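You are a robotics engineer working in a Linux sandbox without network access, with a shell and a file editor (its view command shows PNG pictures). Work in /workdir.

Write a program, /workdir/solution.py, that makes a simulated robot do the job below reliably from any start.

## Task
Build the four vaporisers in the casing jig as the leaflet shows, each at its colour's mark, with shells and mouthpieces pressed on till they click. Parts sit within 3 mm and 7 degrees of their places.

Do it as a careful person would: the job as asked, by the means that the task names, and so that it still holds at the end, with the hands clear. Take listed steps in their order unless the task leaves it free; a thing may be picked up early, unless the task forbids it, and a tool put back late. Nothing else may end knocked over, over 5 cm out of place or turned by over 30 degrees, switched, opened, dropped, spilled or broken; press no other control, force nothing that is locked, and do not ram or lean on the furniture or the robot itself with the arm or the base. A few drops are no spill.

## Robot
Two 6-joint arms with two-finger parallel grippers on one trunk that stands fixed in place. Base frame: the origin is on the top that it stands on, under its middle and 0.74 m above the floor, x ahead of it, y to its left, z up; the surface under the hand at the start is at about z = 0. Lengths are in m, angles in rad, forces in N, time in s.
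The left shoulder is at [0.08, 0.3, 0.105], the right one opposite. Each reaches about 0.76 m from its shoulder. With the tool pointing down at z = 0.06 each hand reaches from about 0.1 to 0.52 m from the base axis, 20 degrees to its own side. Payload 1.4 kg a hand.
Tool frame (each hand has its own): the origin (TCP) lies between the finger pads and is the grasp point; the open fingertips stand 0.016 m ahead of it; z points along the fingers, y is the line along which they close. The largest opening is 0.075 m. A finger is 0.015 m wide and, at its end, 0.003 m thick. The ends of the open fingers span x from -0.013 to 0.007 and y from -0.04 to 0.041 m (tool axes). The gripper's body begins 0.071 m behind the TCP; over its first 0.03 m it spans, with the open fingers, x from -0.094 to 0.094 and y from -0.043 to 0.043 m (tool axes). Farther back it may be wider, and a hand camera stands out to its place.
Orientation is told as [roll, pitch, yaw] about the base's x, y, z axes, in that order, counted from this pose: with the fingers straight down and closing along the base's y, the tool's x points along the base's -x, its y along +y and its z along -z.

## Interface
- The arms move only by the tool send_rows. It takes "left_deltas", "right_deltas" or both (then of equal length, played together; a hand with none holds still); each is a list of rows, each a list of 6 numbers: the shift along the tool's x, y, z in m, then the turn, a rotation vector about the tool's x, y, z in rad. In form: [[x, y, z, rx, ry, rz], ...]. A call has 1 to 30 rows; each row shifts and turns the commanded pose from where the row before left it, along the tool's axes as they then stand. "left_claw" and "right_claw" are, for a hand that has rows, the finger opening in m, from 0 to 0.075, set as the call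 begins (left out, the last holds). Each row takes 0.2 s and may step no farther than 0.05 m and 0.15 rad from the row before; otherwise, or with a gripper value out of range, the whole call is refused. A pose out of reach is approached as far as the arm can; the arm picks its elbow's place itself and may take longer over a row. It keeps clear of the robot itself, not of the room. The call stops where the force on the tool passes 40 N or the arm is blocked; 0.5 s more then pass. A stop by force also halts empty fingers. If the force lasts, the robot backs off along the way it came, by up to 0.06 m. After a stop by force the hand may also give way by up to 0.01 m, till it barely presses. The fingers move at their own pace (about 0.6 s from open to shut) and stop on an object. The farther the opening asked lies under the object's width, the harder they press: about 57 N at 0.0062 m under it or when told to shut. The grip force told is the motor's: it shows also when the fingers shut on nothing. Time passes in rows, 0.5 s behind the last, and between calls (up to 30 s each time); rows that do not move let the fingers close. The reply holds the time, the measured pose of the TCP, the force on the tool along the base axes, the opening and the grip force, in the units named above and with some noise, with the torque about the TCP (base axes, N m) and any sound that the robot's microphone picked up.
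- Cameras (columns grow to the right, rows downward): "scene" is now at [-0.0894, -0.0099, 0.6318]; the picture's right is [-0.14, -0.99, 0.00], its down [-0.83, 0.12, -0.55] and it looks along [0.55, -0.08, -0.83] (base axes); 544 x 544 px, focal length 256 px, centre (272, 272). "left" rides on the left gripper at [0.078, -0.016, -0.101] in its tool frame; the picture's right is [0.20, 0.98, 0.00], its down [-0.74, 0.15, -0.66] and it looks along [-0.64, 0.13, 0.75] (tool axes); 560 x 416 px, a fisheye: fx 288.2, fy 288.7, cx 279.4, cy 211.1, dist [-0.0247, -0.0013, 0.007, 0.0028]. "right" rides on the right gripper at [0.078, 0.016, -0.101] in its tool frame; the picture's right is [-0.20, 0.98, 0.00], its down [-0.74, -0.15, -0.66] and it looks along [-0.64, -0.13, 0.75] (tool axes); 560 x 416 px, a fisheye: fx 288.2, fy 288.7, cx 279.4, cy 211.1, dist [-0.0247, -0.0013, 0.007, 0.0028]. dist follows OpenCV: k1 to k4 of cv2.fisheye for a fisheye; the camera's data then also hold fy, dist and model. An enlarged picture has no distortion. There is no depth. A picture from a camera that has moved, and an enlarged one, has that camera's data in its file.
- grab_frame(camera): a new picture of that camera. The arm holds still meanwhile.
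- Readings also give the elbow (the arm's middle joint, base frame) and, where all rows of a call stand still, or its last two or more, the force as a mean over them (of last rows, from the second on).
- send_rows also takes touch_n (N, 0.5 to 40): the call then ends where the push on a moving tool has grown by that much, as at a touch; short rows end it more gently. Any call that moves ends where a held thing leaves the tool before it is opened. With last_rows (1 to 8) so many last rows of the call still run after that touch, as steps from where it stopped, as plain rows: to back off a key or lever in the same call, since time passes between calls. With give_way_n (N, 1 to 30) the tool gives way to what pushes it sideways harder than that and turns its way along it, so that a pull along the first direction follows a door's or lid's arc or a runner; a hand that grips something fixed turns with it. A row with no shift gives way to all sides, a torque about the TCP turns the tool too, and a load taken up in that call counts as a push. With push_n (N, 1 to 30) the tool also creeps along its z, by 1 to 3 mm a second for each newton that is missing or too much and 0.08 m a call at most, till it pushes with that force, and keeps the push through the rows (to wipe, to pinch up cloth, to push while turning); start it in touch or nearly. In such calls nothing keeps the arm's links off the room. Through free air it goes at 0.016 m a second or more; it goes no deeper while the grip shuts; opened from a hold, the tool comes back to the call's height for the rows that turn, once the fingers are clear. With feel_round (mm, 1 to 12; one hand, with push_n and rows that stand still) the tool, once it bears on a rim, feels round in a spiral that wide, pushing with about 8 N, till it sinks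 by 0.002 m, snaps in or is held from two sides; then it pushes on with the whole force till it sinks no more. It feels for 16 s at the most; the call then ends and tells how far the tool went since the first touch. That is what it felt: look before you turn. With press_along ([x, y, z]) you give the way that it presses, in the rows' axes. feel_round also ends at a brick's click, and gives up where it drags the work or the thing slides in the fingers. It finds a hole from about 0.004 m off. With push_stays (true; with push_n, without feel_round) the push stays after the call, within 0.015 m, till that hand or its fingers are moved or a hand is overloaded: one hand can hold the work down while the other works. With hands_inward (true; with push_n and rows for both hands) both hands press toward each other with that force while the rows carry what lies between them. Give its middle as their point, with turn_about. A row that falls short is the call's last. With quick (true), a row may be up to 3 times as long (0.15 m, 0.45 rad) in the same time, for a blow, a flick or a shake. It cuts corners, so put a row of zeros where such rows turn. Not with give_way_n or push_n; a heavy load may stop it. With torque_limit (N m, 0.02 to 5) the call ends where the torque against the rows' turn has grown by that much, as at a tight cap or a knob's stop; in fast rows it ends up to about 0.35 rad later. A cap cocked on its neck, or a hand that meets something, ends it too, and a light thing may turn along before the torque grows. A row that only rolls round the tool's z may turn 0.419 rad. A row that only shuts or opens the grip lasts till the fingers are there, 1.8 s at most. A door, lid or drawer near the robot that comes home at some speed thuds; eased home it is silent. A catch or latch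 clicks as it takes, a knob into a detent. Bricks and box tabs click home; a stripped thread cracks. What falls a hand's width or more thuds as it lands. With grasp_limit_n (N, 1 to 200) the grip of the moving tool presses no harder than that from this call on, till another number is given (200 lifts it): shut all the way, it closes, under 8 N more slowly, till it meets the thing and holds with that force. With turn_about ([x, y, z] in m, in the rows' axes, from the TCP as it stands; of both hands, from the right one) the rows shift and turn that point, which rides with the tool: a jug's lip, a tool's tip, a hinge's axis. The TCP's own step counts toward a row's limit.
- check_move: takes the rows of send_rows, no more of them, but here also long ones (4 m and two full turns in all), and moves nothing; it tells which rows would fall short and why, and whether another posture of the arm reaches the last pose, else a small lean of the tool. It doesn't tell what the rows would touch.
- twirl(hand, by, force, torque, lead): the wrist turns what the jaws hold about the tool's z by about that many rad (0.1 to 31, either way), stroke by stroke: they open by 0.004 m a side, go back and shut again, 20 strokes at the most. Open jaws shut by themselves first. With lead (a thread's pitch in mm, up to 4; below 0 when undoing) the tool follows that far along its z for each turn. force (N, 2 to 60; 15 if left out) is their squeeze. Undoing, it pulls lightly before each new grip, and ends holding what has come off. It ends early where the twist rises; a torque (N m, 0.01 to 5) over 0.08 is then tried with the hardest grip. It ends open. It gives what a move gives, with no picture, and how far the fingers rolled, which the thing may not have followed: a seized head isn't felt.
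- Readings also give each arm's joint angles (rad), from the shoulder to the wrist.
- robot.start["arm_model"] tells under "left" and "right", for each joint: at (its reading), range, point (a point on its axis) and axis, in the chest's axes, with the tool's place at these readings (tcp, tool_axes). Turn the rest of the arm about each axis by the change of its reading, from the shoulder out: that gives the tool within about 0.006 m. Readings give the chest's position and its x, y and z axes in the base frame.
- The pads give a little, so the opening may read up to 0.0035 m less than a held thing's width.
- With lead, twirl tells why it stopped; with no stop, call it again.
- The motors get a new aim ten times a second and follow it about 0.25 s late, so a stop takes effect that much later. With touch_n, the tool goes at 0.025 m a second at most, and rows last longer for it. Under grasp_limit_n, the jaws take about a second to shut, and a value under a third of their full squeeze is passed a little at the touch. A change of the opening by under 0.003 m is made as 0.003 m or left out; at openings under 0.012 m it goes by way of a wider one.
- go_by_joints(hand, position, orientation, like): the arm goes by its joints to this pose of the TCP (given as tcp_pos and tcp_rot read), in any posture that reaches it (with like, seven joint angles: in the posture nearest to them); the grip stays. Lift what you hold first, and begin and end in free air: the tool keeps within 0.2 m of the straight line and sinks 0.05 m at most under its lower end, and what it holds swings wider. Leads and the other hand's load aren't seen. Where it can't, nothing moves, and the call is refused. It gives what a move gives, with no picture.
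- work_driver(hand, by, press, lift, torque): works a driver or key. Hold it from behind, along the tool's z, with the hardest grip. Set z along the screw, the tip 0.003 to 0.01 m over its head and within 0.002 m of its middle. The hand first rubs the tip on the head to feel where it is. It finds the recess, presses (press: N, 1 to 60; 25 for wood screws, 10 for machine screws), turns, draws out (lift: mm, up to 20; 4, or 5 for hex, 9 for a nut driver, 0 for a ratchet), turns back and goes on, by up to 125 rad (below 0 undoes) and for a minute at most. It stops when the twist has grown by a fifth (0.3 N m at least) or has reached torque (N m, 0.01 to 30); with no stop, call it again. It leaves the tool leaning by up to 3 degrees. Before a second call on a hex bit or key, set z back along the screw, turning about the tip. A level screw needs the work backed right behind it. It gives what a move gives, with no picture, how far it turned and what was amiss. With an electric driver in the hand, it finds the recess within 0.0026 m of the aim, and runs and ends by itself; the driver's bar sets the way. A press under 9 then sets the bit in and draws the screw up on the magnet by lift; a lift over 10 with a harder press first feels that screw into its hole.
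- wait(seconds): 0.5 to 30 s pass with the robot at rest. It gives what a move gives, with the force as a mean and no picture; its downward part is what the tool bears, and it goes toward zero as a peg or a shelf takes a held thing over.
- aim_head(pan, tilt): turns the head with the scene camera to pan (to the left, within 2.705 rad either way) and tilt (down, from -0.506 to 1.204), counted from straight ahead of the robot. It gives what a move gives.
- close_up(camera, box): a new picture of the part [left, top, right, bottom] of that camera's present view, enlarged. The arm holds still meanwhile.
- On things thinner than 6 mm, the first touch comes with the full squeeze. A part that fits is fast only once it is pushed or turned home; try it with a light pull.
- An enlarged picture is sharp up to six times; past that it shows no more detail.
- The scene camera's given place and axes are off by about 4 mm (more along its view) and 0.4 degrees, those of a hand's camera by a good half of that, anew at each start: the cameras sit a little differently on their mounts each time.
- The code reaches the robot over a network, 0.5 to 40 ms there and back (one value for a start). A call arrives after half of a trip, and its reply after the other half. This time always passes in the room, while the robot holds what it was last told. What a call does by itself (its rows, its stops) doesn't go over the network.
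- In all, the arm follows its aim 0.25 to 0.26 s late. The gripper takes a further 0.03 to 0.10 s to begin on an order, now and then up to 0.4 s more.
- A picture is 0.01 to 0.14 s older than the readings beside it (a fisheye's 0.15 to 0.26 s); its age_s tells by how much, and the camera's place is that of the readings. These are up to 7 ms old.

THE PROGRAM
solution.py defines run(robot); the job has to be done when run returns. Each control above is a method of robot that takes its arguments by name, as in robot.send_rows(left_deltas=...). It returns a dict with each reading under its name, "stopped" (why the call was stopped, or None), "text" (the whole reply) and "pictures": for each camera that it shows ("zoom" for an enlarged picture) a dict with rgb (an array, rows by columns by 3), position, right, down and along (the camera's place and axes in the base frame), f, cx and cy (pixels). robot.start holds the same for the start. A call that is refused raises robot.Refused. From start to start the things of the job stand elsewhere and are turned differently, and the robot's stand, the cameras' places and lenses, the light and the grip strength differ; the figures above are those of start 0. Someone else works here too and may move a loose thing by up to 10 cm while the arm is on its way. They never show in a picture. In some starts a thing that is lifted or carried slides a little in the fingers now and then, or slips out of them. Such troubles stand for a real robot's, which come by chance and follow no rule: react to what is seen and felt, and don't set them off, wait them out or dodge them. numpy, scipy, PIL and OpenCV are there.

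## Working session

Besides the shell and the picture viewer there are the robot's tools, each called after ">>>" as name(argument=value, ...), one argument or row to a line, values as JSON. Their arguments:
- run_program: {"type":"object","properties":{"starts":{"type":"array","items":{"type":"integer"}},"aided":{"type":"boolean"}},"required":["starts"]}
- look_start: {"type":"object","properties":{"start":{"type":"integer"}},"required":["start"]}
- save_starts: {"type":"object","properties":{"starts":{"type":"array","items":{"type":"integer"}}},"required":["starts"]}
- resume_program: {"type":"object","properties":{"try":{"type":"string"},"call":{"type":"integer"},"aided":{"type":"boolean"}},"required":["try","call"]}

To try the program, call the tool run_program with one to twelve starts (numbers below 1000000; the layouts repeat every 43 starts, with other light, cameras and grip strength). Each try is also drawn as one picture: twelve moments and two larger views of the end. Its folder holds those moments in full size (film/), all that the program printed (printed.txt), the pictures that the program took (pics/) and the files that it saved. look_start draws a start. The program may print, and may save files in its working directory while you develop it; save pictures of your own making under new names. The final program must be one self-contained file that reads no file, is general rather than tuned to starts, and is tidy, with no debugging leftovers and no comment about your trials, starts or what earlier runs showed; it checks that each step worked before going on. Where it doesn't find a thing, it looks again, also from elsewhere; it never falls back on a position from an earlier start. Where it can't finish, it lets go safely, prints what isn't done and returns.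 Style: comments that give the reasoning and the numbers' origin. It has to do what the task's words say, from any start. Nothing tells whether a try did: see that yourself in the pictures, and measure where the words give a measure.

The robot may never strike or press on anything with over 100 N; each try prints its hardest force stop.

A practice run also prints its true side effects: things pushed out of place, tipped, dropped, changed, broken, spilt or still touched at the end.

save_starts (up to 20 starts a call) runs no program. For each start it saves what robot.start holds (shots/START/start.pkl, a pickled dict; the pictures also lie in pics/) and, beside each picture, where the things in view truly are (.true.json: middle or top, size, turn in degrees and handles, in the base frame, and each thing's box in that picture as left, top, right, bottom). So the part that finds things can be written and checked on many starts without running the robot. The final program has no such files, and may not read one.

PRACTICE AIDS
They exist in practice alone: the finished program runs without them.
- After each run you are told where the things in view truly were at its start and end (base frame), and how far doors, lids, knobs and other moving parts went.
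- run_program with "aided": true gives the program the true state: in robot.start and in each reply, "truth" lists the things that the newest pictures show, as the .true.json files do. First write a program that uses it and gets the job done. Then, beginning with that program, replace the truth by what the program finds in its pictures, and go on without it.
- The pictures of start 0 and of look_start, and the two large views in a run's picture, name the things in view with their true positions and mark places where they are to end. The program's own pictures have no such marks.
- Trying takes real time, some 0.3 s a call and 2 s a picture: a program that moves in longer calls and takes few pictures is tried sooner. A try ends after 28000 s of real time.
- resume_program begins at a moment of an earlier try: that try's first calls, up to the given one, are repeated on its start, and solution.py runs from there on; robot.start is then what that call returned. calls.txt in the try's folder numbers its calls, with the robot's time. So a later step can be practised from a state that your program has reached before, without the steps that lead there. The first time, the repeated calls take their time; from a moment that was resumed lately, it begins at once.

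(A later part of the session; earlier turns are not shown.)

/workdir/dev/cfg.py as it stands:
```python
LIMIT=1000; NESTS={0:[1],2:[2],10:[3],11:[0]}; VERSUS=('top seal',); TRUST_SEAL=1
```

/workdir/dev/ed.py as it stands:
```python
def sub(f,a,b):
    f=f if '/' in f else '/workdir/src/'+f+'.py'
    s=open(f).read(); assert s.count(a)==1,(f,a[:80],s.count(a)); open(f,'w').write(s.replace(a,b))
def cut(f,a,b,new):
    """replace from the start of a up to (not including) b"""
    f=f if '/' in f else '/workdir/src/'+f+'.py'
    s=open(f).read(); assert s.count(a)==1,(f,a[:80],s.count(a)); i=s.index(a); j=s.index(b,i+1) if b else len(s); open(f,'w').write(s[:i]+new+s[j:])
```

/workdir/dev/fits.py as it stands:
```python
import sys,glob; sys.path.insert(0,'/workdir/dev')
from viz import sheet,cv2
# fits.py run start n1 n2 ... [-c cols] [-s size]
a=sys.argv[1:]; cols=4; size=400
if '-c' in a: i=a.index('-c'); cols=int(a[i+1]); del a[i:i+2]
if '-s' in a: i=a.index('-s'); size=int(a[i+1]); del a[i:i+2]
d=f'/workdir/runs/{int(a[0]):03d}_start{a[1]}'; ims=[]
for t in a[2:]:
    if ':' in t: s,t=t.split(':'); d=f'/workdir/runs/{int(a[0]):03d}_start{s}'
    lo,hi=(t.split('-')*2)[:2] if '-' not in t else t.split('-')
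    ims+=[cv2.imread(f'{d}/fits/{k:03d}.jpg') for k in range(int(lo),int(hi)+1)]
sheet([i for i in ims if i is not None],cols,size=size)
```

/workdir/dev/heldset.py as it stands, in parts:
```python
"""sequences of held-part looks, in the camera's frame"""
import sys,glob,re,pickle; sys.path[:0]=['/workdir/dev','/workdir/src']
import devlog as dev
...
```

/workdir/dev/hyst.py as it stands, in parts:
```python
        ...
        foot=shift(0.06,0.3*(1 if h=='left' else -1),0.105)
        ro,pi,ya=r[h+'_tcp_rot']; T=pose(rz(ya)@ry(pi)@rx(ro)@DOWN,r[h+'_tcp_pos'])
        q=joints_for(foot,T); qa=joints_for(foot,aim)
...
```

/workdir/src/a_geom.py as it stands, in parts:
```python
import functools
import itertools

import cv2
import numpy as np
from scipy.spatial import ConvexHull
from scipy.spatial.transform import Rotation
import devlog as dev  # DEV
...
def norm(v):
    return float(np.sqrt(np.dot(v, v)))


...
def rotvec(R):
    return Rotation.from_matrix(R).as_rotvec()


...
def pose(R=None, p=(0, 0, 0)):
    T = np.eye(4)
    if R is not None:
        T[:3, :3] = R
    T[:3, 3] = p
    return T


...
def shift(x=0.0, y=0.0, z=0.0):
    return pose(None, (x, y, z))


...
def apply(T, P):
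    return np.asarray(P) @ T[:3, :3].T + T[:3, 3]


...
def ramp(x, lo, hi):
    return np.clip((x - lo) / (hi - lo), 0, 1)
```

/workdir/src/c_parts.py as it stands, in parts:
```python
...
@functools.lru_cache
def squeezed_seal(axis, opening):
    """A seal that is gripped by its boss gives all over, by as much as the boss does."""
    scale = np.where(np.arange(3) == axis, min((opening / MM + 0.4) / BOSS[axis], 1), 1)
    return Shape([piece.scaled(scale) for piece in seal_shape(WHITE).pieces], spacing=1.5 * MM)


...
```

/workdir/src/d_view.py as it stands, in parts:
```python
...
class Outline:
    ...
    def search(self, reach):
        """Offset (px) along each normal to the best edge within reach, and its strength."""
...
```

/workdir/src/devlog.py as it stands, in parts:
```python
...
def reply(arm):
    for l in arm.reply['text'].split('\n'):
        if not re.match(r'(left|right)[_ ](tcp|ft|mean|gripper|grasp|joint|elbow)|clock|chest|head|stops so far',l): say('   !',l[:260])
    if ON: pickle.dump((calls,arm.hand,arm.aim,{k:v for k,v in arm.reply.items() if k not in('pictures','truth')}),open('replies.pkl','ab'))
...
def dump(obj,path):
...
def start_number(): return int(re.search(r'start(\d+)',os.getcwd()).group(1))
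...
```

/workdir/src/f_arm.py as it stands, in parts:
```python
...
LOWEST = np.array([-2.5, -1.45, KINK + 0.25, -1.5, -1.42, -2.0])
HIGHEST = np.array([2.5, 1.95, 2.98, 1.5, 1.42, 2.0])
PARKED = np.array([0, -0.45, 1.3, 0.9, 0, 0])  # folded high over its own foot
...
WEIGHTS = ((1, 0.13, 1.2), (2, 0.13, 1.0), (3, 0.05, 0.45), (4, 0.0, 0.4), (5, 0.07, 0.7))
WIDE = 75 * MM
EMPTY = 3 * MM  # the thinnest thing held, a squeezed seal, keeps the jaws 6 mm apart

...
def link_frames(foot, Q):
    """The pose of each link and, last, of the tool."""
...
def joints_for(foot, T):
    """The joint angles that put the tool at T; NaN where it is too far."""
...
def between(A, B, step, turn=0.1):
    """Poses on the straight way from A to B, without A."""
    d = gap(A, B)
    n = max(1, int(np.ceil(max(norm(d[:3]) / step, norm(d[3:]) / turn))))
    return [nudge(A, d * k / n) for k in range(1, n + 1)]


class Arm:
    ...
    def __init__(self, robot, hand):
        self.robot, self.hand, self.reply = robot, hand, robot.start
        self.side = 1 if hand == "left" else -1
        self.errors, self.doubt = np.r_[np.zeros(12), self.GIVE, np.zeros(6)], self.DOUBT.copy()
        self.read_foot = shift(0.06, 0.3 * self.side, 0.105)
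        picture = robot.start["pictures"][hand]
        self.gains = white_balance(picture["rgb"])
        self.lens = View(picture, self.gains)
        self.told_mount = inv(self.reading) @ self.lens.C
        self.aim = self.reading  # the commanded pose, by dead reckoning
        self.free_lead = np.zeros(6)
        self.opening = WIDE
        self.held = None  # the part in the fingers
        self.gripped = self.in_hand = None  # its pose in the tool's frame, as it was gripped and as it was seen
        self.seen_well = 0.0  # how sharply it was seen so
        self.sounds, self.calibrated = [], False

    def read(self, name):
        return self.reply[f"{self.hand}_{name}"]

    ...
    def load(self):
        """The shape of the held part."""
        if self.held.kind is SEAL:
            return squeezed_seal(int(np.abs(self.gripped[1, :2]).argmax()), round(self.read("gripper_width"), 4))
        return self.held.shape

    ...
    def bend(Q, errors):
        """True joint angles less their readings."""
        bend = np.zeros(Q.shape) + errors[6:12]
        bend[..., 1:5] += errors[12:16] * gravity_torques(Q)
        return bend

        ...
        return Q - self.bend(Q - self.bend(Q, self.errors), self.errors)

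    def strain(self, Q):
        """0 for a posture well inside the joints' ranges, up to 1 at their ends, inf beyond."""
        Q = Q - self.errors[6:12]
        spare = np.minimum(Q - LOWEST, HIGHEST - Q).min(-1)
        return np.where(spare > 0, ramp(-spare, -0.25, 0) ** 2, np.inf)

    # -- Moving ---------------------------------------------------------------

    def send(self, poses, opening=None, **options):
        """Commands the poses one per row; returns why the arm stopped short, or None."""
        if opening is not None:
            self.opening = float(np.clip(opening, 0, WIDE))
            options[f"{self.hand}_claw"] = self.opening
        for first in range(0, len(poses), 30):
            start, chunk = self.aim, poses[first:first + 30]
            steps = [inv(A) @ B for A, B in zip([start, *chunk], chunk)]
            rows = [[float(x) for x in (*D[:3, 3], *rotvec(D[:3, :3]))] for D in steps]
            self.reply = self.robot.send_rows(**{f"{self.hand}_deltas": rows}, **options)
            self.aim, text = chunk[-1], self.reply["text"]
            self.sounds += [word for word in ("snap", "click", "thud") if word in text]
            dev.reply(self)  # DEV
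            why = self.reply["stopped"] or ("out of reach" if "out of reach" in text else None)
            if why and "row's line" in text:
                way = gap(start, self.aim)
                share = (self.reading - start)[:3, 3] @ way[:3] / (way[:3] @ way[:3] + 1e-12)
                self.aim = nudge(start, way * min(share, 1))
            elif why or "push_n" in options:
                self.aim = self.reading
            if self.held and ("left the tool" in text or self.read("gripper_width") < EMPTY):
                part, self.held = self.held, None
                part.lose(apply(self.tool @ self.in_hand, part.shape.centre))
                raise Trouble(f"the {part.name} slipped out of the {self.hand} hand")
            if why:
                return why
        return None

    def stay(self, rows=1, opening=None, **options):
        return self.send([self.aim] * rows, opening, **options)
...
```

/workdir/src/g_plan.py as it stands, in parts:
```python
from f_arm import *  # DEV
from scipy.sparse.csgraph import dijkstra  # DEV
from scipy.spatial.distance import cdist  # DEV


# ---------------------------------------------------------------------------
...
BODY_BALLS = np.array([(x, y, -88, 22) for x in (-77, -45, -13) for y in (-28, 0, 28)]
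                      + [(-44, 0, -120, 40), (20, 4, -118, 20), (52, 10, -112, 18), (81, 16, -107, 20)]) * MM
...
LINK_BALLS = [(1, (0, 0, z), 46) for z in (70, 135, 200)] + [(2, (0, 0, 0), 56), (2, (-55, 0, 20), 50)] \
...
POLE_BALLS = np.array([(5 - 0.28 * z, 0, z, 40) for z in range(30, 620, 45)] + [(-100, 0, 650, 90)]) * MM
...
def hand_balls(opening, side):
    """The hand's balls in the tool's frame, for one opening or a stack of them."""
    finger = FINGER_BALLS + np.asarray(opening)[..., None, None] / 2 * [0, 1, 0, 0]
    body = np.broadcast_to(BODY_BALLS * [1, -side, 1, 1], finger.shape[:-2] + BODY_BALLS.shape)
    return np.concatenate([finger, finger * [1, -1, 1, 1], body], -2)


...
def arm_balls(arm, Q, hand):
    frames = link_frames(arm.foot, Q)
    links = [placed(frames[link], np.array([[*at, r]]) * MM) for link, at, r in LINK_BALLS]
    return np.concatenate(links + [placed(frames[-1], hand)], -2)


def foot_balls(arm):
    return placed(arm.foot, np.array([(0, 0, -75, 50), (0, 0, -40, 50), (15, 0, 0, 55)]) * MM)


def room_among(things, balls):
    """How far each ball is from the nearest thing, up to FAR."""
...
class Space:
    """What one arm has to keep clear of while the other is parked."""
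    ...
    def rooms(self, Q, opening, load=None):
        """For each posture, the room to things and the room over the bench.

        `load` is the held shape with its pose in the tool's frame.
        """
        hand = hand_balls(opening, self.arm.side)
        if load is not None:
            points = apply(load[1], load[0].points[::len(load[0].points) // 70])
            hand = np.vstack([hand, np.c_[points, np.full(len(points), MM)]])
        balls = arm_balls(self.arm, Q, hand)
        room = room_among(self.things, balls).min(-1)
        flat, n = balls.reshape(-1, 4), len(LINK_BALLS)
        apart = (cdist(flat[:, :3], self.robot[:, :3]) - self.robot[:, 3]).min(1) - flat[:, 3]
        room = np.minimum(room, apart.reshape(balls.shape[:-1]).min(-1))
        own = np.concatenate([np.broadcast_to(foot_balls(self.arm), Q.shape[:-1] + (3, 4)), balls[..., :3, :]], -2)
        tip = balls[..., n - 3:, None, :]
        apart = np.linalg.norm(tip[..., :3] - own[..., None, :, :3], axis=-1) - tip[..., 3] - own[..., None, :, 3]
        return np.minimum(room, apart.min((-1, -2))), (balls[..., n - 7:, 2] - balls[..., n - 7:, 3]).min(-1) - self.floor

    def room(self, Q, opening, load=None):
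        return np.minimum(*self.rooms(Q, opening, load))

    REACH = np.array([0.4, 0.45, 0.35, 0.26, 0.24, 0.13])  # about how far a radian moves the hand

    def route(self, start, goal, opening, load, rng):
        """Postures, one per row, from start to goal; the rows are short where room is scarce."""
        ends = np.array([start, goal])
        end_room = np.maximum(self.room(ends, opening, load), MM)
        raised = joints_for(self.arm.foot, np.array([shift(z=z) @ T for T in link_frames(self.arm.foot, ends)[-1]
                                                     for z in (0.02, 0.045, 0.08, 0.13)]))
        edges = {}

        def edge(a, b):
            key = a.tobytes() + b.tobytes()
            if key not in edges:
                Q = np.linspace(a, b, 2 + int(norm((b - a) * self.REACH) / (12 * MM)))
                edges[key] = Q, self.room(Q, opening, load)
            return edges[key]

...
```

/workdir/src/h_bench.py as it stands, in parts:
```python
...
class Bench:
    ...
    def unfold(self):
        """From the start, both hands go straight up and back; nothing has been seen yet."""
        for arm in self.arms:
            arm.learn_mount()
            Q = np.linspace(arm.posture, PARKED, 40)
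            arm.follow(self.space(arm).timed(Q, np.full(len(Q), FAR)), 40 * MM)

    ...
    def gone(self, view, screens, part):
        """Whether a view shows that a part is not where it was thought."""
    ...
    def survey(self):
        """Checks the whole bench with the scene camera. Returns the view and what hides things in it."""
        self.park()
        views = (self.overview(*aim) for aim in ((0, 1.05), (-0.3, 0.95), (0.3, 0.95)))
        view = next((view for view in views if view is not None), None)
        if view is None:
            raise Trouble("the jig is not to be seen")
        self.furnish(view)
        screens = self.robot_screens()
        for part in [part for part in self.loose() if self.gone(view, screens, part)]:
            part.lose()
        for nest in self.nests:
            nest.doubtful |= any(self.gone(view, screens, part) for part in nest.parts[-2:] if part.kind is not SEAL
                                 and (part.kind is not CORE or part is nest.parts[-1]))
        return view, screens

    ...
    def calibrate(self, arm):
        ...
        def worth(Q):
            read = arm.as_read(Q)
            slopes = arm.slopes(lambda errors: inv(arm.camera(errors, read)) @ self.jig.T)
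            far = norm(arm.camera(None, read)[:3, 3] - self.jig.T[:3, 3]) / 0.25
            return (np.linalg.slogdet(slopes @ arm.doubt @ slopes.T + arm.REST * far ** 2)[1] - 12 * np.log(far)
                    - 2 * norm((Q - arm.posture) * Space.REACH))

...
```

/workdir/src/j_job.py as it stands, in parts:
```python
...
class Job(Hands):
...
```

View /tmp/m.png

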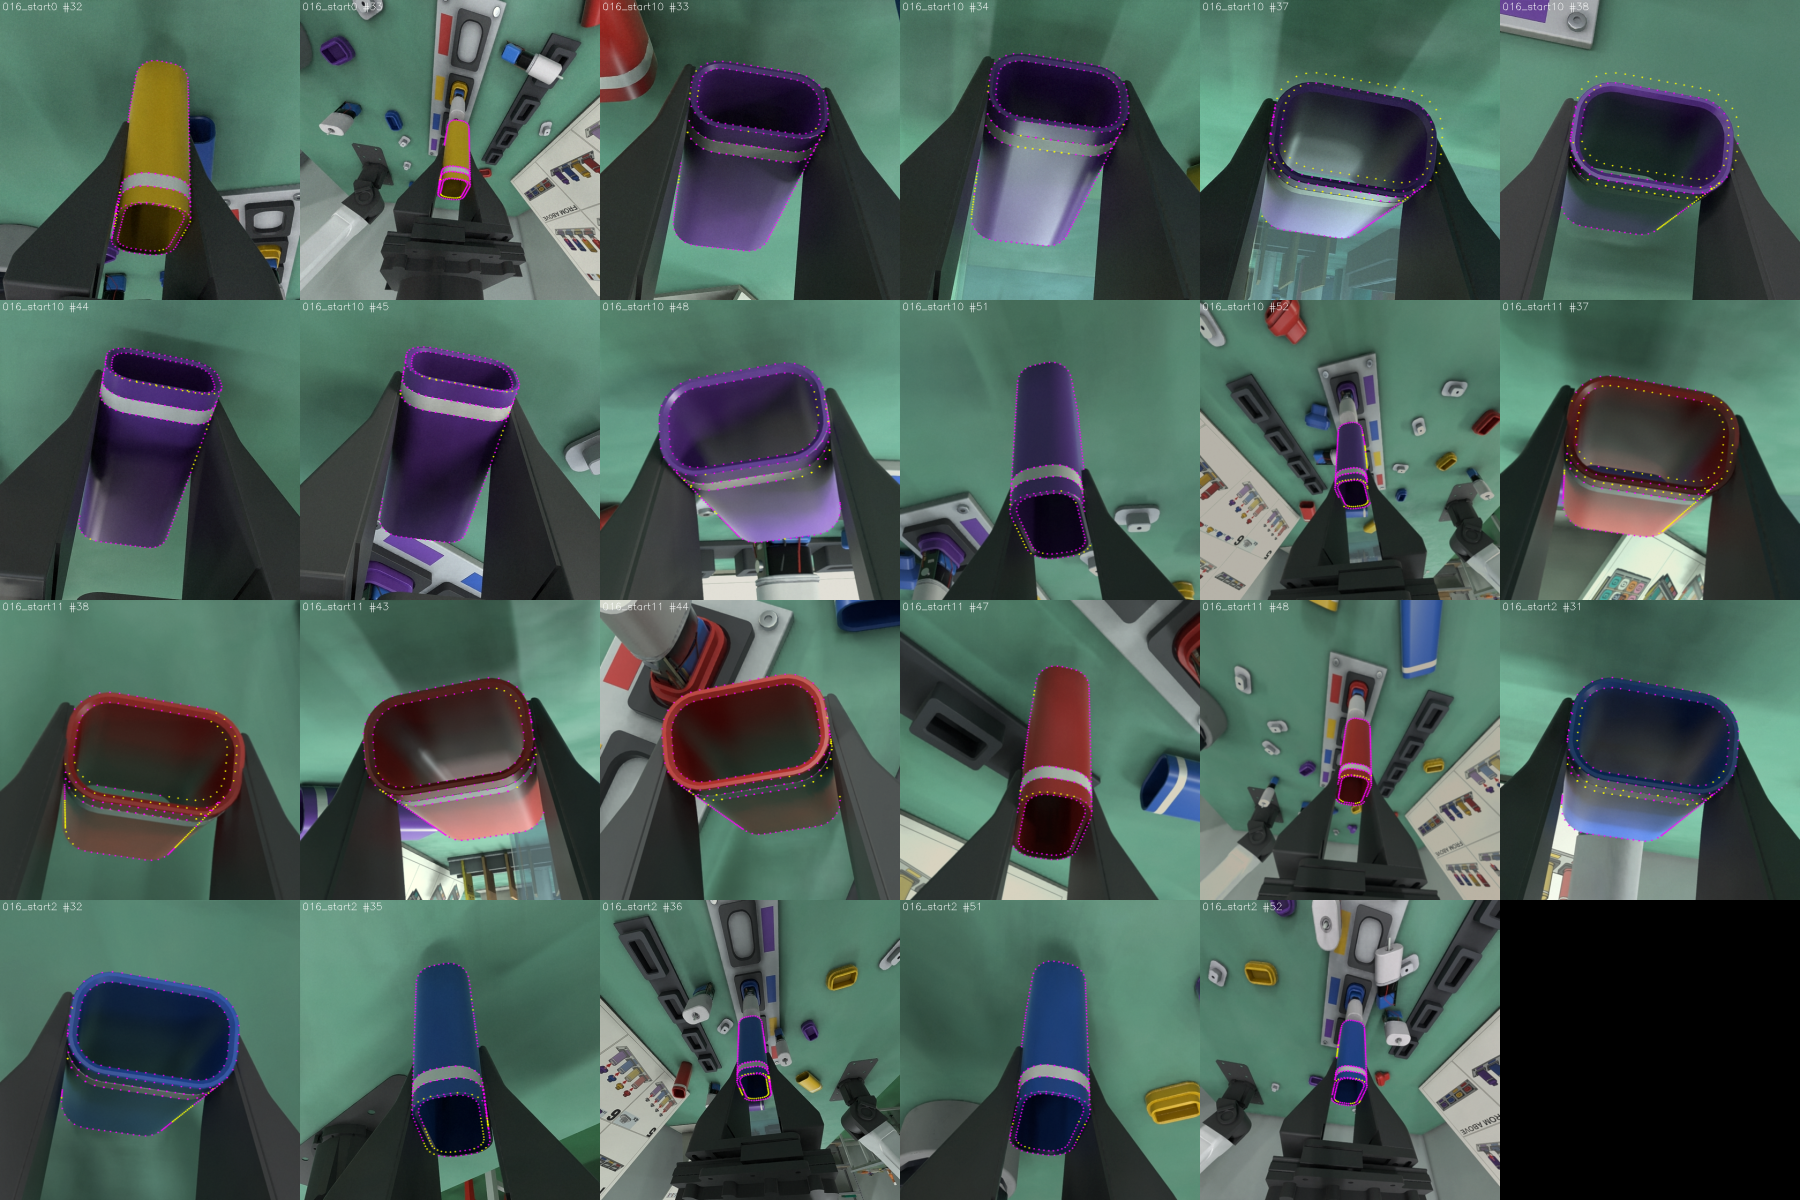

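```bash
cd /workdir/dev; export OMP_NUM_THREADS=1 OPENBLAS_NUM_THREADS=1; grep -l "robot's body" ../runs/*/dev.txt ../runs/*/printed.txt 2>/dev/null; python3 - <<'E'
import sys,pickle,glob; sys.path[:0]=['/workdir/dev','/workdir/src']
from g_plan import *
class A: pass
def reps(f):
    with open(f,'rb') as h:
        while 1:
            try: yield pickle.load(h)
            except EOFError: return
for f in sorted(glob.glob('/workdir/runs/*/replies.pkl')):
    for r in reps(f):
        if len(r)<4: break
        calls,hand,aim,rep=r
        if 'would meet' in rep['text']:
            side=1 if hand=='left' else -1
            a=A(); a.foot=shift(.06,.3*side,.105); ro,p,y=rep[hand+'_tcp_rot']; T=pose(rz(y)@ry(p)@rx(ro)@DOWN,rep[hand+'_tcp_pos']); Q=joints_for(a.foot,T)
            B=arm_balls(a,Q,hand_balls(rep[hand+'_gripper_width'],side)); n=len(LINK_BALLS)
            own=np.vstack([foot_balls(a),B[:3]])
            D=cdist(B[n-3:,:3],own[:,:3])-B[n-3:,3:]-own[:,3]; i,j=np.unravel_index(D.argmin(),D.shape)
            P=cdist(B[:,:3],POLE_BALLS[:,:3])-B[:,3:]-POLE_BALLS[:,3]; k,l=np.unravel_index(P.argmin(),P.shape)
            print(f[14:26],calls,hand,Q.round(2),'tcp',T[:3,3].round(3),'own %.0f'%(D.min()*1e3),i,j,B[n-3+i].round(3),'pole %.0f'%(P.min()*1e3),k,l,B[k].round(3),'cam',apply(T,[.078,.016*-side,-.101]).round(3),'wrist',link_frames(a.foot,Q)[4][:3,3].round(3))
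E
```

```text
../runs/016_start10/dev.txt
016_start10/ 202 right [ 1.94 -0.08  2.53  1.23  0.9  -0.76] tcp [ 0.17 -0.16  0.1 ] own 45 109 2 [ 0.08 -0.18  0.13  0.02] pole 30 7 4 [-0.01 -0.11  0.22  0.05] cam [ 0.12 -0.18  0.22] wrist [ 0.   -0.15  0.15]
016_start10/ 203 right [ 1.94 -0.08  2.53  1.23  0.9  -0.76] tcp [ 0.17 -0.16  0.1 ] own 45 109 2 [ 0.08 -0.18  0.13  0.02] pole 30 7 4 [-0.01 -0.11  0.22  0.05] cam [ 0.12 -0.18  0.22] wrist [ 0.   -0.15  0.15]
016_start10/ 204 right [ 1.94 -0.08  2.53  1.23  0.9  -0.76] tcp [ 0.17 -0.16  0.1 ] own 45 109 2 [ 0.08 -0.18  0.13  0.02] pole 30 7 4 [-0.01 -0.11  0.22  0.05] cam [ 0.12 -0.18  0.22] wrist [ 0.   -0.15  0.15]
016_start10/ 205 right [ 1.94 -0.08  2.53  1.23  0.9  -0.76] tcp [ 0.17 -0.16  0.1 ] own 45 109 2 [ 0.08 -0.18  0.13  0.02] pole 30 7 4 [-0.01 -0.11  0.22  0.05] cam [ 0.12 -0.18  0.22] wrist [ 0.   -0.15  0.15]
016_start10/ 206 right [ 1.94 -0.06  2.55  1.18  0.9  -0.76] tcp [ 0.17 -0.16  0.09] own 44 109 2 [ 0.08 -0.18  0.13  0.02] pole 30 7 4 [-0.01 -0.11  0.21  0.05] cam [ 0.12 -0.18  0.21] wrist [ 0.   -0.15  0.15]
```

```bash
cd /workdir; cat > dev/exp_body.py <<'E'
from j_job import *
import pickle,time
def run(robot):
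    job=Job(robot); job.unfold(); rng=np.random.default_rng(dev.start_number())
    arm=job.arms[dev.start_number()%2]; other=job.arms[1-dev.start_number()%2]
    r=robot.close_up(camera=arm.hand,box=[100,100,300,300]); print(sorted(r)); print(r['text'][:700])
    space=Space(arm,other,[]); out=[]; t0=time.time()
    start=joints_for(arm.read_foot,arm.aim)
    while time.time()-t0<200:
        Q=rng.uniform(LOWEST,HIGHEST,(3000,6)); T=link_frames(arm.read_foot,Q)[-1]; P=T[:,:3,3]
        ok=(P[:,2]>0.01)&(P[:,2]<0.25)&(P[:,0]>-0.08)&(T[:,2,2]<0.1)
        Q=Q[ok]; room,floor=space.rooms(Q,0.04); Q=Q[(room<0.01)&(room>-0.04)&(floor>0)]
        for q in Q[:10]:
            path=np.linspace(start,q,200); rr=space.room(path,0.04)
            # dense rows only where my model is within 70 mm
            s=np.r_[np.linspace(0,0.5,9)[1:],np.linspace(0.5,1,23)[1:]]
            W=start+s[:,None]*(q-start); poses=[arm.aim,*link_frames(arm.read_foot,W)[-1]]
            rows=[[float(x) for x in (*D[:3,3],*rotvec(D[:3,:3]))] for D in (inv(A)@B for A,B in zip(poses,poses[1:]))]
            try: text=robot.check_move(**{arm.hand+'_deltas':rows})['text']
            except robot.Refused as e: text='REFUSED '+str(e)
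            out.append((arm.hand,W,text))
    pickle.dump(out,open('body.pkl','wb')); print(len(out))
E
echo "LIMIT=400; EXPERIMENT='exp_body'" > dev/cfg.py
```

```text
(no output)
```

>>> run_program(
  starts=[0,1],
)

```text
start 0: the program ran to its end; ended at 24 s after 485 calls; force stops 0; side effects: none; picture: runs/017_start0/film.png
truly, at the start (base frame, m): red end cap middle [0.228, 0.257, 0.009], turned -19.0 degrees; padded core middle [0.332, 0.035, 0.028], turned -4.0 degrees; top seal middle [0.137, 0.041, 0.007], turned 33.0 degrees; yellow end cap middle [0.429, 0.241, 0.009], turned -80.0 degrees; padded core middle [0.496, -0.335, 0.04], turned 162.0 degrees; top seal middle [0.155, -0.162, 0.007], turned -119.0 degrees; blue end cap middle [0.142, -0.107, 0.009], turned -76.0 degrees; top seal middle [0.435, -0.059, 0.007], turned 117.0 degrees; purple end cap middle [0.085, -0.011, 0.009], turned 29.0 degrees; padded core middle [0.072, -0.095, 0.04], turned -180.0 degrees; top seal middle [0.153, -0.255, 0.007], turned 76.0 degrees; red shell middle [0.366, 0.114, 0.012], turned -145.0 degrees; red mouthpiece middle [0.375, -0.23, 0.01], turned 26.0 degrees; yellow shell middle [0.195, 0.197, 0.037], turned -115.0 degrees; yellow mouthpiece middle [0.33, -0.293, 0.01], turned -97.0 degrees; blue shell middle [0.195, 0.12, 0.012], turned -9.0 degrees
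truly, at the end (base frame, m): red end cap middle [0.228, 0.257, 0.009], turned -19.0 degrees; padded core middle [0.332, 0.035, 0.028], turned -4.0 degrees; top seal middle [0.137, 0.041, 0.007], turned 33.0 degrees; yellow end cap middle [0.429, 0.241, 0.009], turned -80.0 degrees; padded core middle [0.496, -0.335, 0.04], turned 162.0 degrees; top seal middle [0.155, -0.162, 0.007], turned -119.0 degrees; blue end cap middle [0.142, -0.107, 0.009], turned -76.0 degrees; padded core middle [0.163, -0.359, 0.04], turned -82.0 degrees; top seal middle [0.435, -0.059, 0.007], turned 117.0 degrees; purple end cap middle [0.085, -0.011, 0.009], turned 29.0 degrees; padded core middle [0.072, -0.095, 0.04], turned -180.0 degrees; top seal middle [0.153, -0.255, 0.007], turned 76.0 degrees; red shell middle [0.366, 0.114, 0.012], turned -145.0 degrees; red mouthpiece middle [0.375, -0.23, 0.01], turned 26.0 degrees; yellow shell middle [0.195, 0.197, 0.037], turned -115.0 degrees; yellow mouthpiece middle [0.33, -0.293, 0.01], turned -97.0 degrees
['2.27 times; it has an f, cx and cy of its own', 'pictures', 'stopped', 'text']
2.27 times; it has an f, cx and cy of its own
480

start 1: the program ran to its end; ended at 25 s after 505 calls; force stops 0; side effects: none; picture: runs/017_start1/film.png
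truly, at the start (base frame, m): red end cap middle [0.127, 0.029, 0.009], turned 62.0 degrees; padded core middle [0.384, 0.042, 0.028], turned -2.0 degrees; top seal middle [0.195, -0.313, 0.007], turned 148.0 degrees; yellow end cap middle [0.156, 0.184, 0.009], turned 72.0 degrees; padded core middle [0.399, 0.148, 0.04], turned -153.0 degrees; top seal middle [0.186, -0.061, 0.007], turned 150.0 degrees; blue end cap middle [0.157, 0.293, 0.009], turned -152.0 degrees; padded core middle [0.191, -0.017, 0.04], turned 10.0 degrees; top seal middle [0.173, -0.214, 0.007], turned -124.0 degrees; purple end cap middle [0.454, 0.17, 0.009], turned 128.0 degrees; padded core middle [0.456, -0.188, 0.04], turned -118.0 degrees; top seal middle [0.127, -0.069, 0.007], turned -155.0 degrees; red shell middle [0.476, -0.039, 0.012], turned 4.0 degrees; red mouthpiece middle [0.473, -0.131, 0.01], turned 96.0 degrees; yellow shell middle [0.393, 0.275, 0.012], turned -42.0 degrees; yellow mouthpiece middle [0.405, -0.362, 0.01], turned -108.0 degrees
truly, at the end (base frame, m): red end cap middle [0.127, 0.029, 0.009], turned 62.0 degrees; padded core middle [0.384, 0.042, 0.028], turned -2.0 degrees; top seal middle [0.195, -0.313, 0.007], turned 148.0 degrees; yellow end cap middle [0.156, 0.184, 0.009], turned 72.0 degrees; padded core middle [0.399, 0.148, 0.04], turned -153.0 degrees; top seal middle [0.186, -0.061, 0.007], turned 150.0 degrees; blue end cap middle [0.157, 0.293, 0.009], turned -152.0 degrees; padded core middle [0.191, -0.017, 0.04], turned 10.0 degrees; top seal middle [0.173, -0.214, 0.007], turned -124.0 degrees; purple end cap middle [0.454, 0.17, 0.009], turned 128.0 degrees; padded core middle [0.456, -0.188, 0.04], turned -118.0 degrees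; top seal middle [0.127, -0.069, 0.007], turned -155.0 degrees; red shell middle [0.476, -0.039, 0.012], turned 4.0 degrees; red mouthpiece middle [0.473, -0.131, 0.01], turned 96.0 degrees; yellow shell middle [0.393, 0.275, 0.012], turned -42.0 degrees; yellow mouthpiece middle [0.405, -0.362, 0.01], turned -108.0 degrees
['2.27 times; it has an f, cx and cy of its own', 'pictures', 'stopped', 'text']
2.27 times; it has an f, cx and cy of its own
500
```

```bash
cd /workdir/dev; export OMP_NUM_THREADS=1 OPENBLAS_NUM_THREADS=1; python3 - <<'E'
import pickle,re,collections
D=pickle.load(open('../runs/017_start0/body.pkl','rb'))+pickle.load(open('../runs/017_start1/body.pkl','rb'))
for h,W,t in D[:5]: print(h,t[:420].replace('\n',' | '));print()
c=collections.Counter(w for h,W,t in D for w in set(re.findall(r'row \d+: ([a-zA-Z \']+)',t)))
print(c.most_common(8))
E
```

```text
left left hand would fall short: row 25, 26, 27, 28, 29, 30 (row 25: the arm would meet the robot's body; short by 0.018 m and 0.035 rad; no clear posture reaches the last pose from here; it does with the tool turned by [0.052, 0.07, -0.524] rad about the base axes)

left left hand would fall short: row 28, 29, 30 (row 28: the arm would meet the robot's body; short by 0.011 m and 0.052 rad; no clear posture reaches the last pose from here)

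left every row is in reach

left left hand would fall short: row 25, 26, 27, 28, 29, 30 (row 25: the arm would meet the robot's body; short by 0.003 m and 0.052 rad; no clear posture reaches the last pose from here)

left left hand would fall short: row 29, 30 (row 29: the arm would meet the robot's body; short by 0.013 m and 0.052 rad; no clear posture reaches the last pose from here; it does with the tool turned by [0.157, -0.14, -0.157] rad about the base axes)

[("the arm would meet the robot's body", 618), ('the arm would meet the other arm', 66)]
```

```bash
cd /workdir/dev; export OMP_NUM_THREADS=1 OPENBLAS_NUM_THREADS=1; cat > body.py <<'E'
import sys,pickle,re,collections; sys.path[:0]=['/workdir/dev','/workdir/src']
from g_plan import *
D=pickle.load(open('../runs/017_start0/body.pkl','rb'))+pickle.load(open('../runs/017_start1/body.pkl','rb'))
class A: pass
def arm_(side):
    a=A(); a.foot=shift(.06,.3*side,.105); a.side=side; return a
good=[];bad=[]
for h,W,t in D:
    side=1 if h=='left' else -1; m=re.search(r'\(row (\d+): ([a-zA-Z \']+)',t)
    if t.startswith('REF'): continue
    k=int(m.group(1))-1 if m else 30
    good+=[(side,q) for q in W[max(k-4,0):k]]
    if m: bad.append((side,W[k],m.group(2),W[k-1]))
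def parts(side,Q):
    a=arm_(side);o=arm_(-side); B=arm_balls(a,Q,hand_balls(0.04,side)); n=len(LINK_BALLS)
    def d(X,Y):
        M=cdist(X[:,:3],Y[:,:3])-X[:,3:]-Y[:,3]; return M.min(),*np.unravel_index(M.argmin(),M.shape)
    return dict(pole=d(B,POLE_BALLS),foot=d(B[n-3:],foot_balls(a)),upper=d(B[n-3:],B[:3]),other=d(B,np.vstack([foot_balls(o),arm_balls(o,PARKED,BODY_BALLS)]))),B
if __name__=='__main__':
    rows=collections.defaultdict(list)
    for side,q,why,q0 in bad:
        p,B=parts(side,q); k=min(p,key=lambda k:p[k][0]); rows[k,why[-9:]].append(p[k][0]*1e3)
        if p[k][0]>0.03 and k=='pole' and len(rows[k,why[-9:]])%6==0: print(k,p[k],B[p[k][1]].round(3)*[1,side,1,1])
    for k,v in rows.items(): print(k,len(v),np.percentile(v,[0,10,50,90,97,100]).round())
    rows=collections.defaultdict(list)
    for side,q in good:
        p,B=parts(side,q)
        for k in p: rows[k].append(p[k][0]*1e3)
    for k,v in rows.items(): print('good',k,len(v),np.percentile(v,[0,1,5,10,30]).round())
E
python3 body.py
```

```text
('pole', "ot's body") 201 [-41. -29. -13.   1.   9.  38.]
('foot', "ot's body") 311 [-29. -15.  -2.  13.  27.  43.]
('upper', "ot's body") 101 [-20. -15.  -6.   6.  19.  33.]
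('other', 'other arm') 64 [-31. -22. -10.   4.  11.  18.]
('other', "ot's body") 5 [-5. -4.  4. 27. 29. 31.]
('pole', 'other arm') 2 [-17. -16. -11.  -6.  -5.  -5.]
good pole 3920 [-33. -15.  -3.   5.  40.]
good foot 3920 [-23. -13.  -3.   2.  15.]
good upper 3920 [-15.  -7.   1.   8.  28.]
good other 3920 [-12.   2.  27.  61. 233.]
```

```bash
cd /workdir/dev; export OMP_NUM_THREADS=1 OPENBLAS_NUM_THREADS=1; python3 - <<'E'
from body import *
out=[]
for side,q,why,q0 in bad:
    p,B=parts(side,q); k=min(p,key=lambda k:p[k][0])
    if p[k][0]>0.016:
        F=link_frames(arm_(side).foot,q); m=np.array([1,side,1])
        out.append((k,'%.0f'%(p[k][0]*1e3),p[k][1:],'pole %.0f'%(p['pole'][0]*1e3),(q*[side,1,1,1,side,side]).round(1),'tcp',(F[-1][:3,3]*m*1e3).round(),'wr',(F[4][:3,3]*m*1e3).round(),'j4',(F[3][:3,3]*m*1e3).round()))
for o in sorted(out,key=lambda o:o[0])[::1][:48]: print(*[str(x).replace('np.int64','') for x in o])
E
```

```text
foot 26 ((104), (2)) pole 190 [ 1.8 -0.3  2.7  1.1  0.8 -1. ] tcp [181. 423.  85.] wr [ 27. 429. 161.] j4 [ 22. 448. 233.]
foot 17 ((113), (2)) pole 141 [ 1.9 -0.8  2.5  0.8  0.6  0.6] tcp [ 60. 498. 115.] wr [ 15. 414. 259.] j4 [ 31. 373. 319.]
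foot 28 ((2), (2)) pole 63 [-0.9 -0.1  2.7  1.2  1.2 -0.7] tcp [-14. 130. 127.] wr [145. 196. 136.] j4 [173. 161. 195.]
foot 31 ((47), (2)) pole 107 [-1.1 -0.4  2.4  1.2  0.3 -0.4] tcp [ 41. 182.  75.] wr [129. 154. 221.] j4 [134. 145. 294.]
foot 29 ((42), (2)) pole 82 [-0.8  0.2  2.4  1.4  0.7 -1. ] tcp [ 26. 141.  95.] wr [190. 172. 136.] j4 [232. 132. 181.]
foot 22 ((41), (2)) pole 140 [ 1.2 -0.5  2.4  1.3 -0.3 -1.2] tcp [ 80. 406.  66.] wr [108. 435. 234.] j4 [110. 442. 307.]
foot 18 ((43), (2)) pole 91 [-2.  -0.6  2.5  1.4  0.4 -1.2] tcp [-64. 277.  90.] wr [ 11. 205. 227.] j4 [  8. 198. 300.]
foot 24 ((103), (2)) pole 245 [ 0.3  0.   2.7  1.  -1.1  1.5] tcp [119. 501.  85.] wr [196. 348. 109.] j4 [235. 362. 170.]
foot 29 ((113), (1)) pole 53 [-1.  -0.5  2.7  0.7  1.   0.9] tcp [42. 98. 68.] wr [142. 175. 185.] j4 [129. 194. 256.]
foot 43 ((113), (1)) pole 249 [ 1.6 -0.   2.4  1.1  0.9  1.2] tcp [170. 448.  47.] wr [ 61. 507. 166.] j4 [ 62. 533. 236.]
foot 17 ((106), (2)) pole 108 [-1.3 -0.4  2.6  1.1 -0.5  1.3] tcp [202. 236.  59.] wr [ 96. 167. 176.] j4 [100. 152. 248.]
foot 30 ((113), (1)) pole 253 [1.9 0.1 2.4 1.1 1.1 1.1] tcp [136. 482.  58.] wr [ -8. 503. 149.] j4 [-19. 534. 215.]
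foot 31 ((41), (2)) pole 184 [ 1.7 -0.3  2.4  1.3 -0.   0.8] tcp [ 12. 396.  70.] wr [ 41. 462. 226.] j4 [ 39. 477. 299.]
foot 25 ((107), (2)) pole 96 [-1.3 -0.2  2.5  1.2 -0.9 -1.5] tcp [186. 228.  43.] wr [ 99. 149. 169.] j4 [106. 122. 237.]
foot 38 ((47), (2)) pole 82 [-1.3 -0.3  2.4  1.2  0.2  1.4] tcp [104. 176.  50.] wr [103. 141. 219.] j4 [107. 129. 292.]
foot 32 ((41), (2)) pole 65 [-1.7 -0.5  2.4  1.4  0.3  1.5] tcp [ 29. 186.  70.] wr [ 40. 158. 240.] j4 [ 39. 147. 313.]
foot 26 ((109), (2)) pole 174 [ 1.7 -0.4  2.5  1.2  0.9  1.6] tcp [145. 420.  57.] wr [ 41. 438. 193.] j4 [ 39. 454. 264.]
foot 38 ((90), (2)) pole 229 [ 1.8 -0.1  2.4  1.3  0.2 -1.1] tcp [110. 418.  55.] wr [ 16. 476. 187.] j4 [  9. 505. 255.]
foot 21 ((107), (2)) pole 162 [ 1.4 -0.4  2.6  1.1  0.2 -1.3] tcp [153. 390.  38.] wr [ 86. 441. 188.] j4 [ 89. 453. 261.]
foot 22 ((96), (2)) pole 244 [ 1.8 -0.1  2.5  1.4  0.8 -0.5] tcp [175. 388. 103.] wr [ 27. 455. 160.] j4 [ 17. 501. 217.]
foot 24 ((104), (2)) pole 103 [-0.4  0.1  2.6  1.2  0.8 -1. ] tcp [ 81. 137.  68.] wr [209. 237. 125.] j4 [253. 218. 181.]
other 31 ((105), (1)) pole 42 [-1.5  0.3  2.1 -0.  -0.2 -1.6] tcp [  81. -195.   60.] wr [ 79. -68. 177.] j4 [ 77. -14. 227.]
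other 18 ((49), (5)) pole 40 [-1.7  0.6  0.7  1.1 -0.8  0.2] tcp [ 121. -196.  253.] wr [   2. -147.  367.] j4 [   8. -102.  426.]
other 21 ((34), (2)) pole 112 [-1.2  1.1  0.6  1.3  1.1 -0. ] tcp [  88. -198.   79.] wr [ 244. -182.  152.] j4 [ 242. -179.  225.]
pole 16 ((56), (0)) pole 16 [-1.2 -0.1  2.4  0.5  0.4 -1.7] tcp [71. -6. 63.] wr [154.  83. 185.] j4 [144. 104. 255.]
pole 38 ((7), (3)) pole 38 [-1.6  0.1  2.5  1.2 -1.   1. ] tcp [215. 193.  91.] wr [ 57. 134. 122.] j4 [ 56.  83. 176.]
upper 19 ((113), (0)) pole 156 [ 1.1 -0.4  2.4  1.2 -0.2  0.6] tcp [ 57. 421.  74.] wr [125. 445. 230.] j4 [127. 451. 304.]
upper 31 ((113), (0)) pole 113 [-0.9  0.   2.3  1.3  0.3  0.8] tcp [114. 198.  45.] wr [190. 131. 184.] j4 [209. 106. 251.]
upper 23 ((113), (1)) pole 247 [ 0.8 -0.   2.6  1.2 -1.   0.5] tcp [  0. 458. 101.] wr [161. 406. 132.] j4 [192. 439. 191.]
upper 33 ((109), (0)) pole 261 [ 1.8  0.2  2.5  1.4 -0.8  0.7] tcp [-88. 344.  89.] wr [ 24. 470. 123.] j4 [ 12. 528. 168.]
```

```bash
cd /workdir; export OMP_NUM_THREADS=1 OPENBLAS_NUM_THREADS=1; python3 - <<'E'
import sys; sys.path[:0]=['dev','src']
from ed import *
sub('a_geom','import itertools\n','import itertools\nimport re\n')
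sub('a_geom','from scipy.spatial import ConvexHull\n','from scipy.sparse.csgraph import dijkstra\nfrom scipy.spatial import ConvexHull\nfrom scipy.spatial.distance import cdist\n')
sub('g_plan','from scipy.sparse.csgraph import dijkstra  # DEV\nfrom scipy.spatial.distance import cdist  # DEV\n','')
sub('c_parts','''def squeezed_seal(axis, opening):''','''def squeezed_seal(axis, width):''')
sub('c_parts','min((opening / MM + 0.4) / BOSS[axis], 1)','min(width / MM / BOSS[axis], 1)')
sub('f_arm','''        """The shape of the held part."""
        if self.held.kind is SEAL:
            return squeezed_seal(int(np.abs(self.gripped[1, :2]).argmax()), round(self.read("gripper_width"), 4))
''','''        """The shape of the held part. The pads give by 1.3 mm under the full grip of about 52 N."""
        if self.held.kind is SEAL:
            width = self.read("gripper_width") + (0.4 + 0.017 * self.read("grasp_force")) * MM
            return squeezed_seal(int(np.abs(self.gripped[1, :2]).argmax()), round(width, 4))
''')
sub('f_arm','''WIDE = 75 * MM
''','''REACH = np.array([0.4, 0.45, 0.35, 0.26, 0.24, 0.13])  # about how far a radian of each joint moves the hand
WIDE = 75 * MM
''')
sub('f_arm','''        self.sounds, self.calibrated = [], False
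''','''        self.sounds, self.calibrated = [], False
        self.barred = np.zeros((0, 6))  # postures that the robot would not take
''')
cut('f_arm','    def strain(self, Q):','    # -- Moving','''    def from_barred(self, Q):
        """How far postures are from the nearest barred one, counted as at the hand."""
        return np.linalg.norm((Q[..., None, :] - self.barred) * REACH, axis=-1).min(-1, initial=1.0)

    def strain(self, Q):
        """0 for an easy posture, 1 or more at the ends of the joints' ranges, inf beyond them.
        With elbow and wrist folded tight, the robot often finds the arm too near its own body."""
        folded = ramp(Q[..., 2] + Q[..., 3], 3.35, 3.8) + 4 * ramp(-self.from_barred(Q), -0.15, -0.05)
        Q = Q - self.errors[6:12]
        spare = np.minimum(Q - LOWEST, HIGHEST - Q).min(-1)
        return np.where(spare > 0, ramp(-spare, -0.25, 0) ** 2 + folded, np.inf)

''')
sub('f_arm','''            why = self.reply["stopped"] or ("out of reach" if "out of reach" in text else None)
''','''            short = re.search(r"out of reach.*?row (\\d+)", text)
            why = self.reply["stopped"] or (short and "out of reach")
''')
sub('f_arm','''            if why:
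                return why
        return None
''','''            if short and retreat:  # that posture is barred, and two rows back there is room to go round it
                row = first + int(short[1]) - 1
                Q = joints_for(self.read_foot, np.array([poses[row], self.reading]))
                Q = Q[np.isnan(Q[0]).any() * 1]
                self.barred = np.vstack([self.barred, Q + self.bend(Q, self.errors)])
                way = [self.aim, *[origin, *poses][max(row - 1, 0):row + 1][::-1]]
                self.send([T for A, B in zip(way, way[1:]) for T in between(A, B, 0.03)], retreat=False)
            if why:
                return why
        return None
''')
sub('f_arm','def send(self, poses, opening=None, **options):','def send(self, poses, opening=None, retreat=True, **options):')
sub('f_arm','''        for first in range(0, len(poses), 30):
''','''        origin = self.aim
        for first in range(0, len(poses), 30):
''')
sub('g_plan','''    REACH = np.array([0.4, 0.45, 0.35, 0.26, 0.24, 0.13])  # about how far a radian moves the hand

''','')
s=open('src/g_plan.py').read().replace('self.REACH','REACH'); open('src/g_plan.py','w').write(s)
sub('h_bench','Space.REACH','REACH')
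cut('g_plan','        room = room_among(self.things, balls).min(-1)\n        flat','    def room(self','''        flat, n = balls.reshape(-1, 4), len(LINK_BALLS)
        apart = (cdist(flat[:, :3], self.robot[:, :3]) - self.robot[:, 3]).min(1) - flat[:, 3]
        own = np.concatenate([np.broadcast_to(foot_balls(self.arm), Q.shape[:-1] + (3, 4)), balls[..., :3, :]], -2)
        tip = balls[..., n - 3:, None, :]
        fold = np.linalg.norm(tip[..., :3] - own[..., None, :, :3], axis=-1) - tip[..., 3] - own[..., None, :, 3]
        # The robot's own guard against meeting itself mostly steps in at under 12 mm between these balls.
        room = np.min([room_among(self.things, balls).min(-1), apart.reshape(balls.shape[:-1]).min(-1) - 12 * MM,
                       fold.min((-1, -2)) - 12 * MM, self.arm.from_barred(Q) - 20 * MM], axis=0)
        return room, (balls[..., n - 7:, 2] - balls[..., n - 7:, 3]).min(-1) - self.floor

''')
sub('h_bench','''        for nest in self.nests:
            nest.doubtful |= any(self.gone(view, screens, part) for part in nest.parts[-2:] if part.kind is not SEAL
                                 and (part.kind is not CORE or part is nest.parts[-1]))
''','''        for nest in self.nests:  # while the top part is in its place, so are those under it
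            top = [part for part in nest.parts if part.kind is not SEAL][-1:]
            nest.doubtful |= any(self.gone(view, screens, part) for part in top)
''')
E
python3 dev/fits.py 016 11 27 2:30 10:23-24 -c 4 -s 450; grep -nE "#(22|23|24|25|27|28|29|30) " runs/016_start{11,2,10}/dev.txt | cut -c1-110 | grep built
```

```text
runs/016_start11/dev.txt:89: 132  222    #27 built sup 0.95 n 390 sup 0.49 n 222
runs/016_start11/dev.txt:97: 142  240    #28 built sup 0.99 n 397 sup 0.92 n 203
runs/016_start2/dev.txt:79: 117  204    #22 built sup 1.00 n 373 sup 0.90 n 198
runs/016_start2/dev.txt:120: 159  274    #28 built sup 0.99 n 407 sup 0.57 n 230
runs/016_start10/dev.txt:78: 124  208    #22 built sup 0.99 n 223 sup 0.62 n 220
runs/016_start10/dev.txt:136: 179  298    #30 built sup 0.96 n 338 sup 0.59 n 236
```

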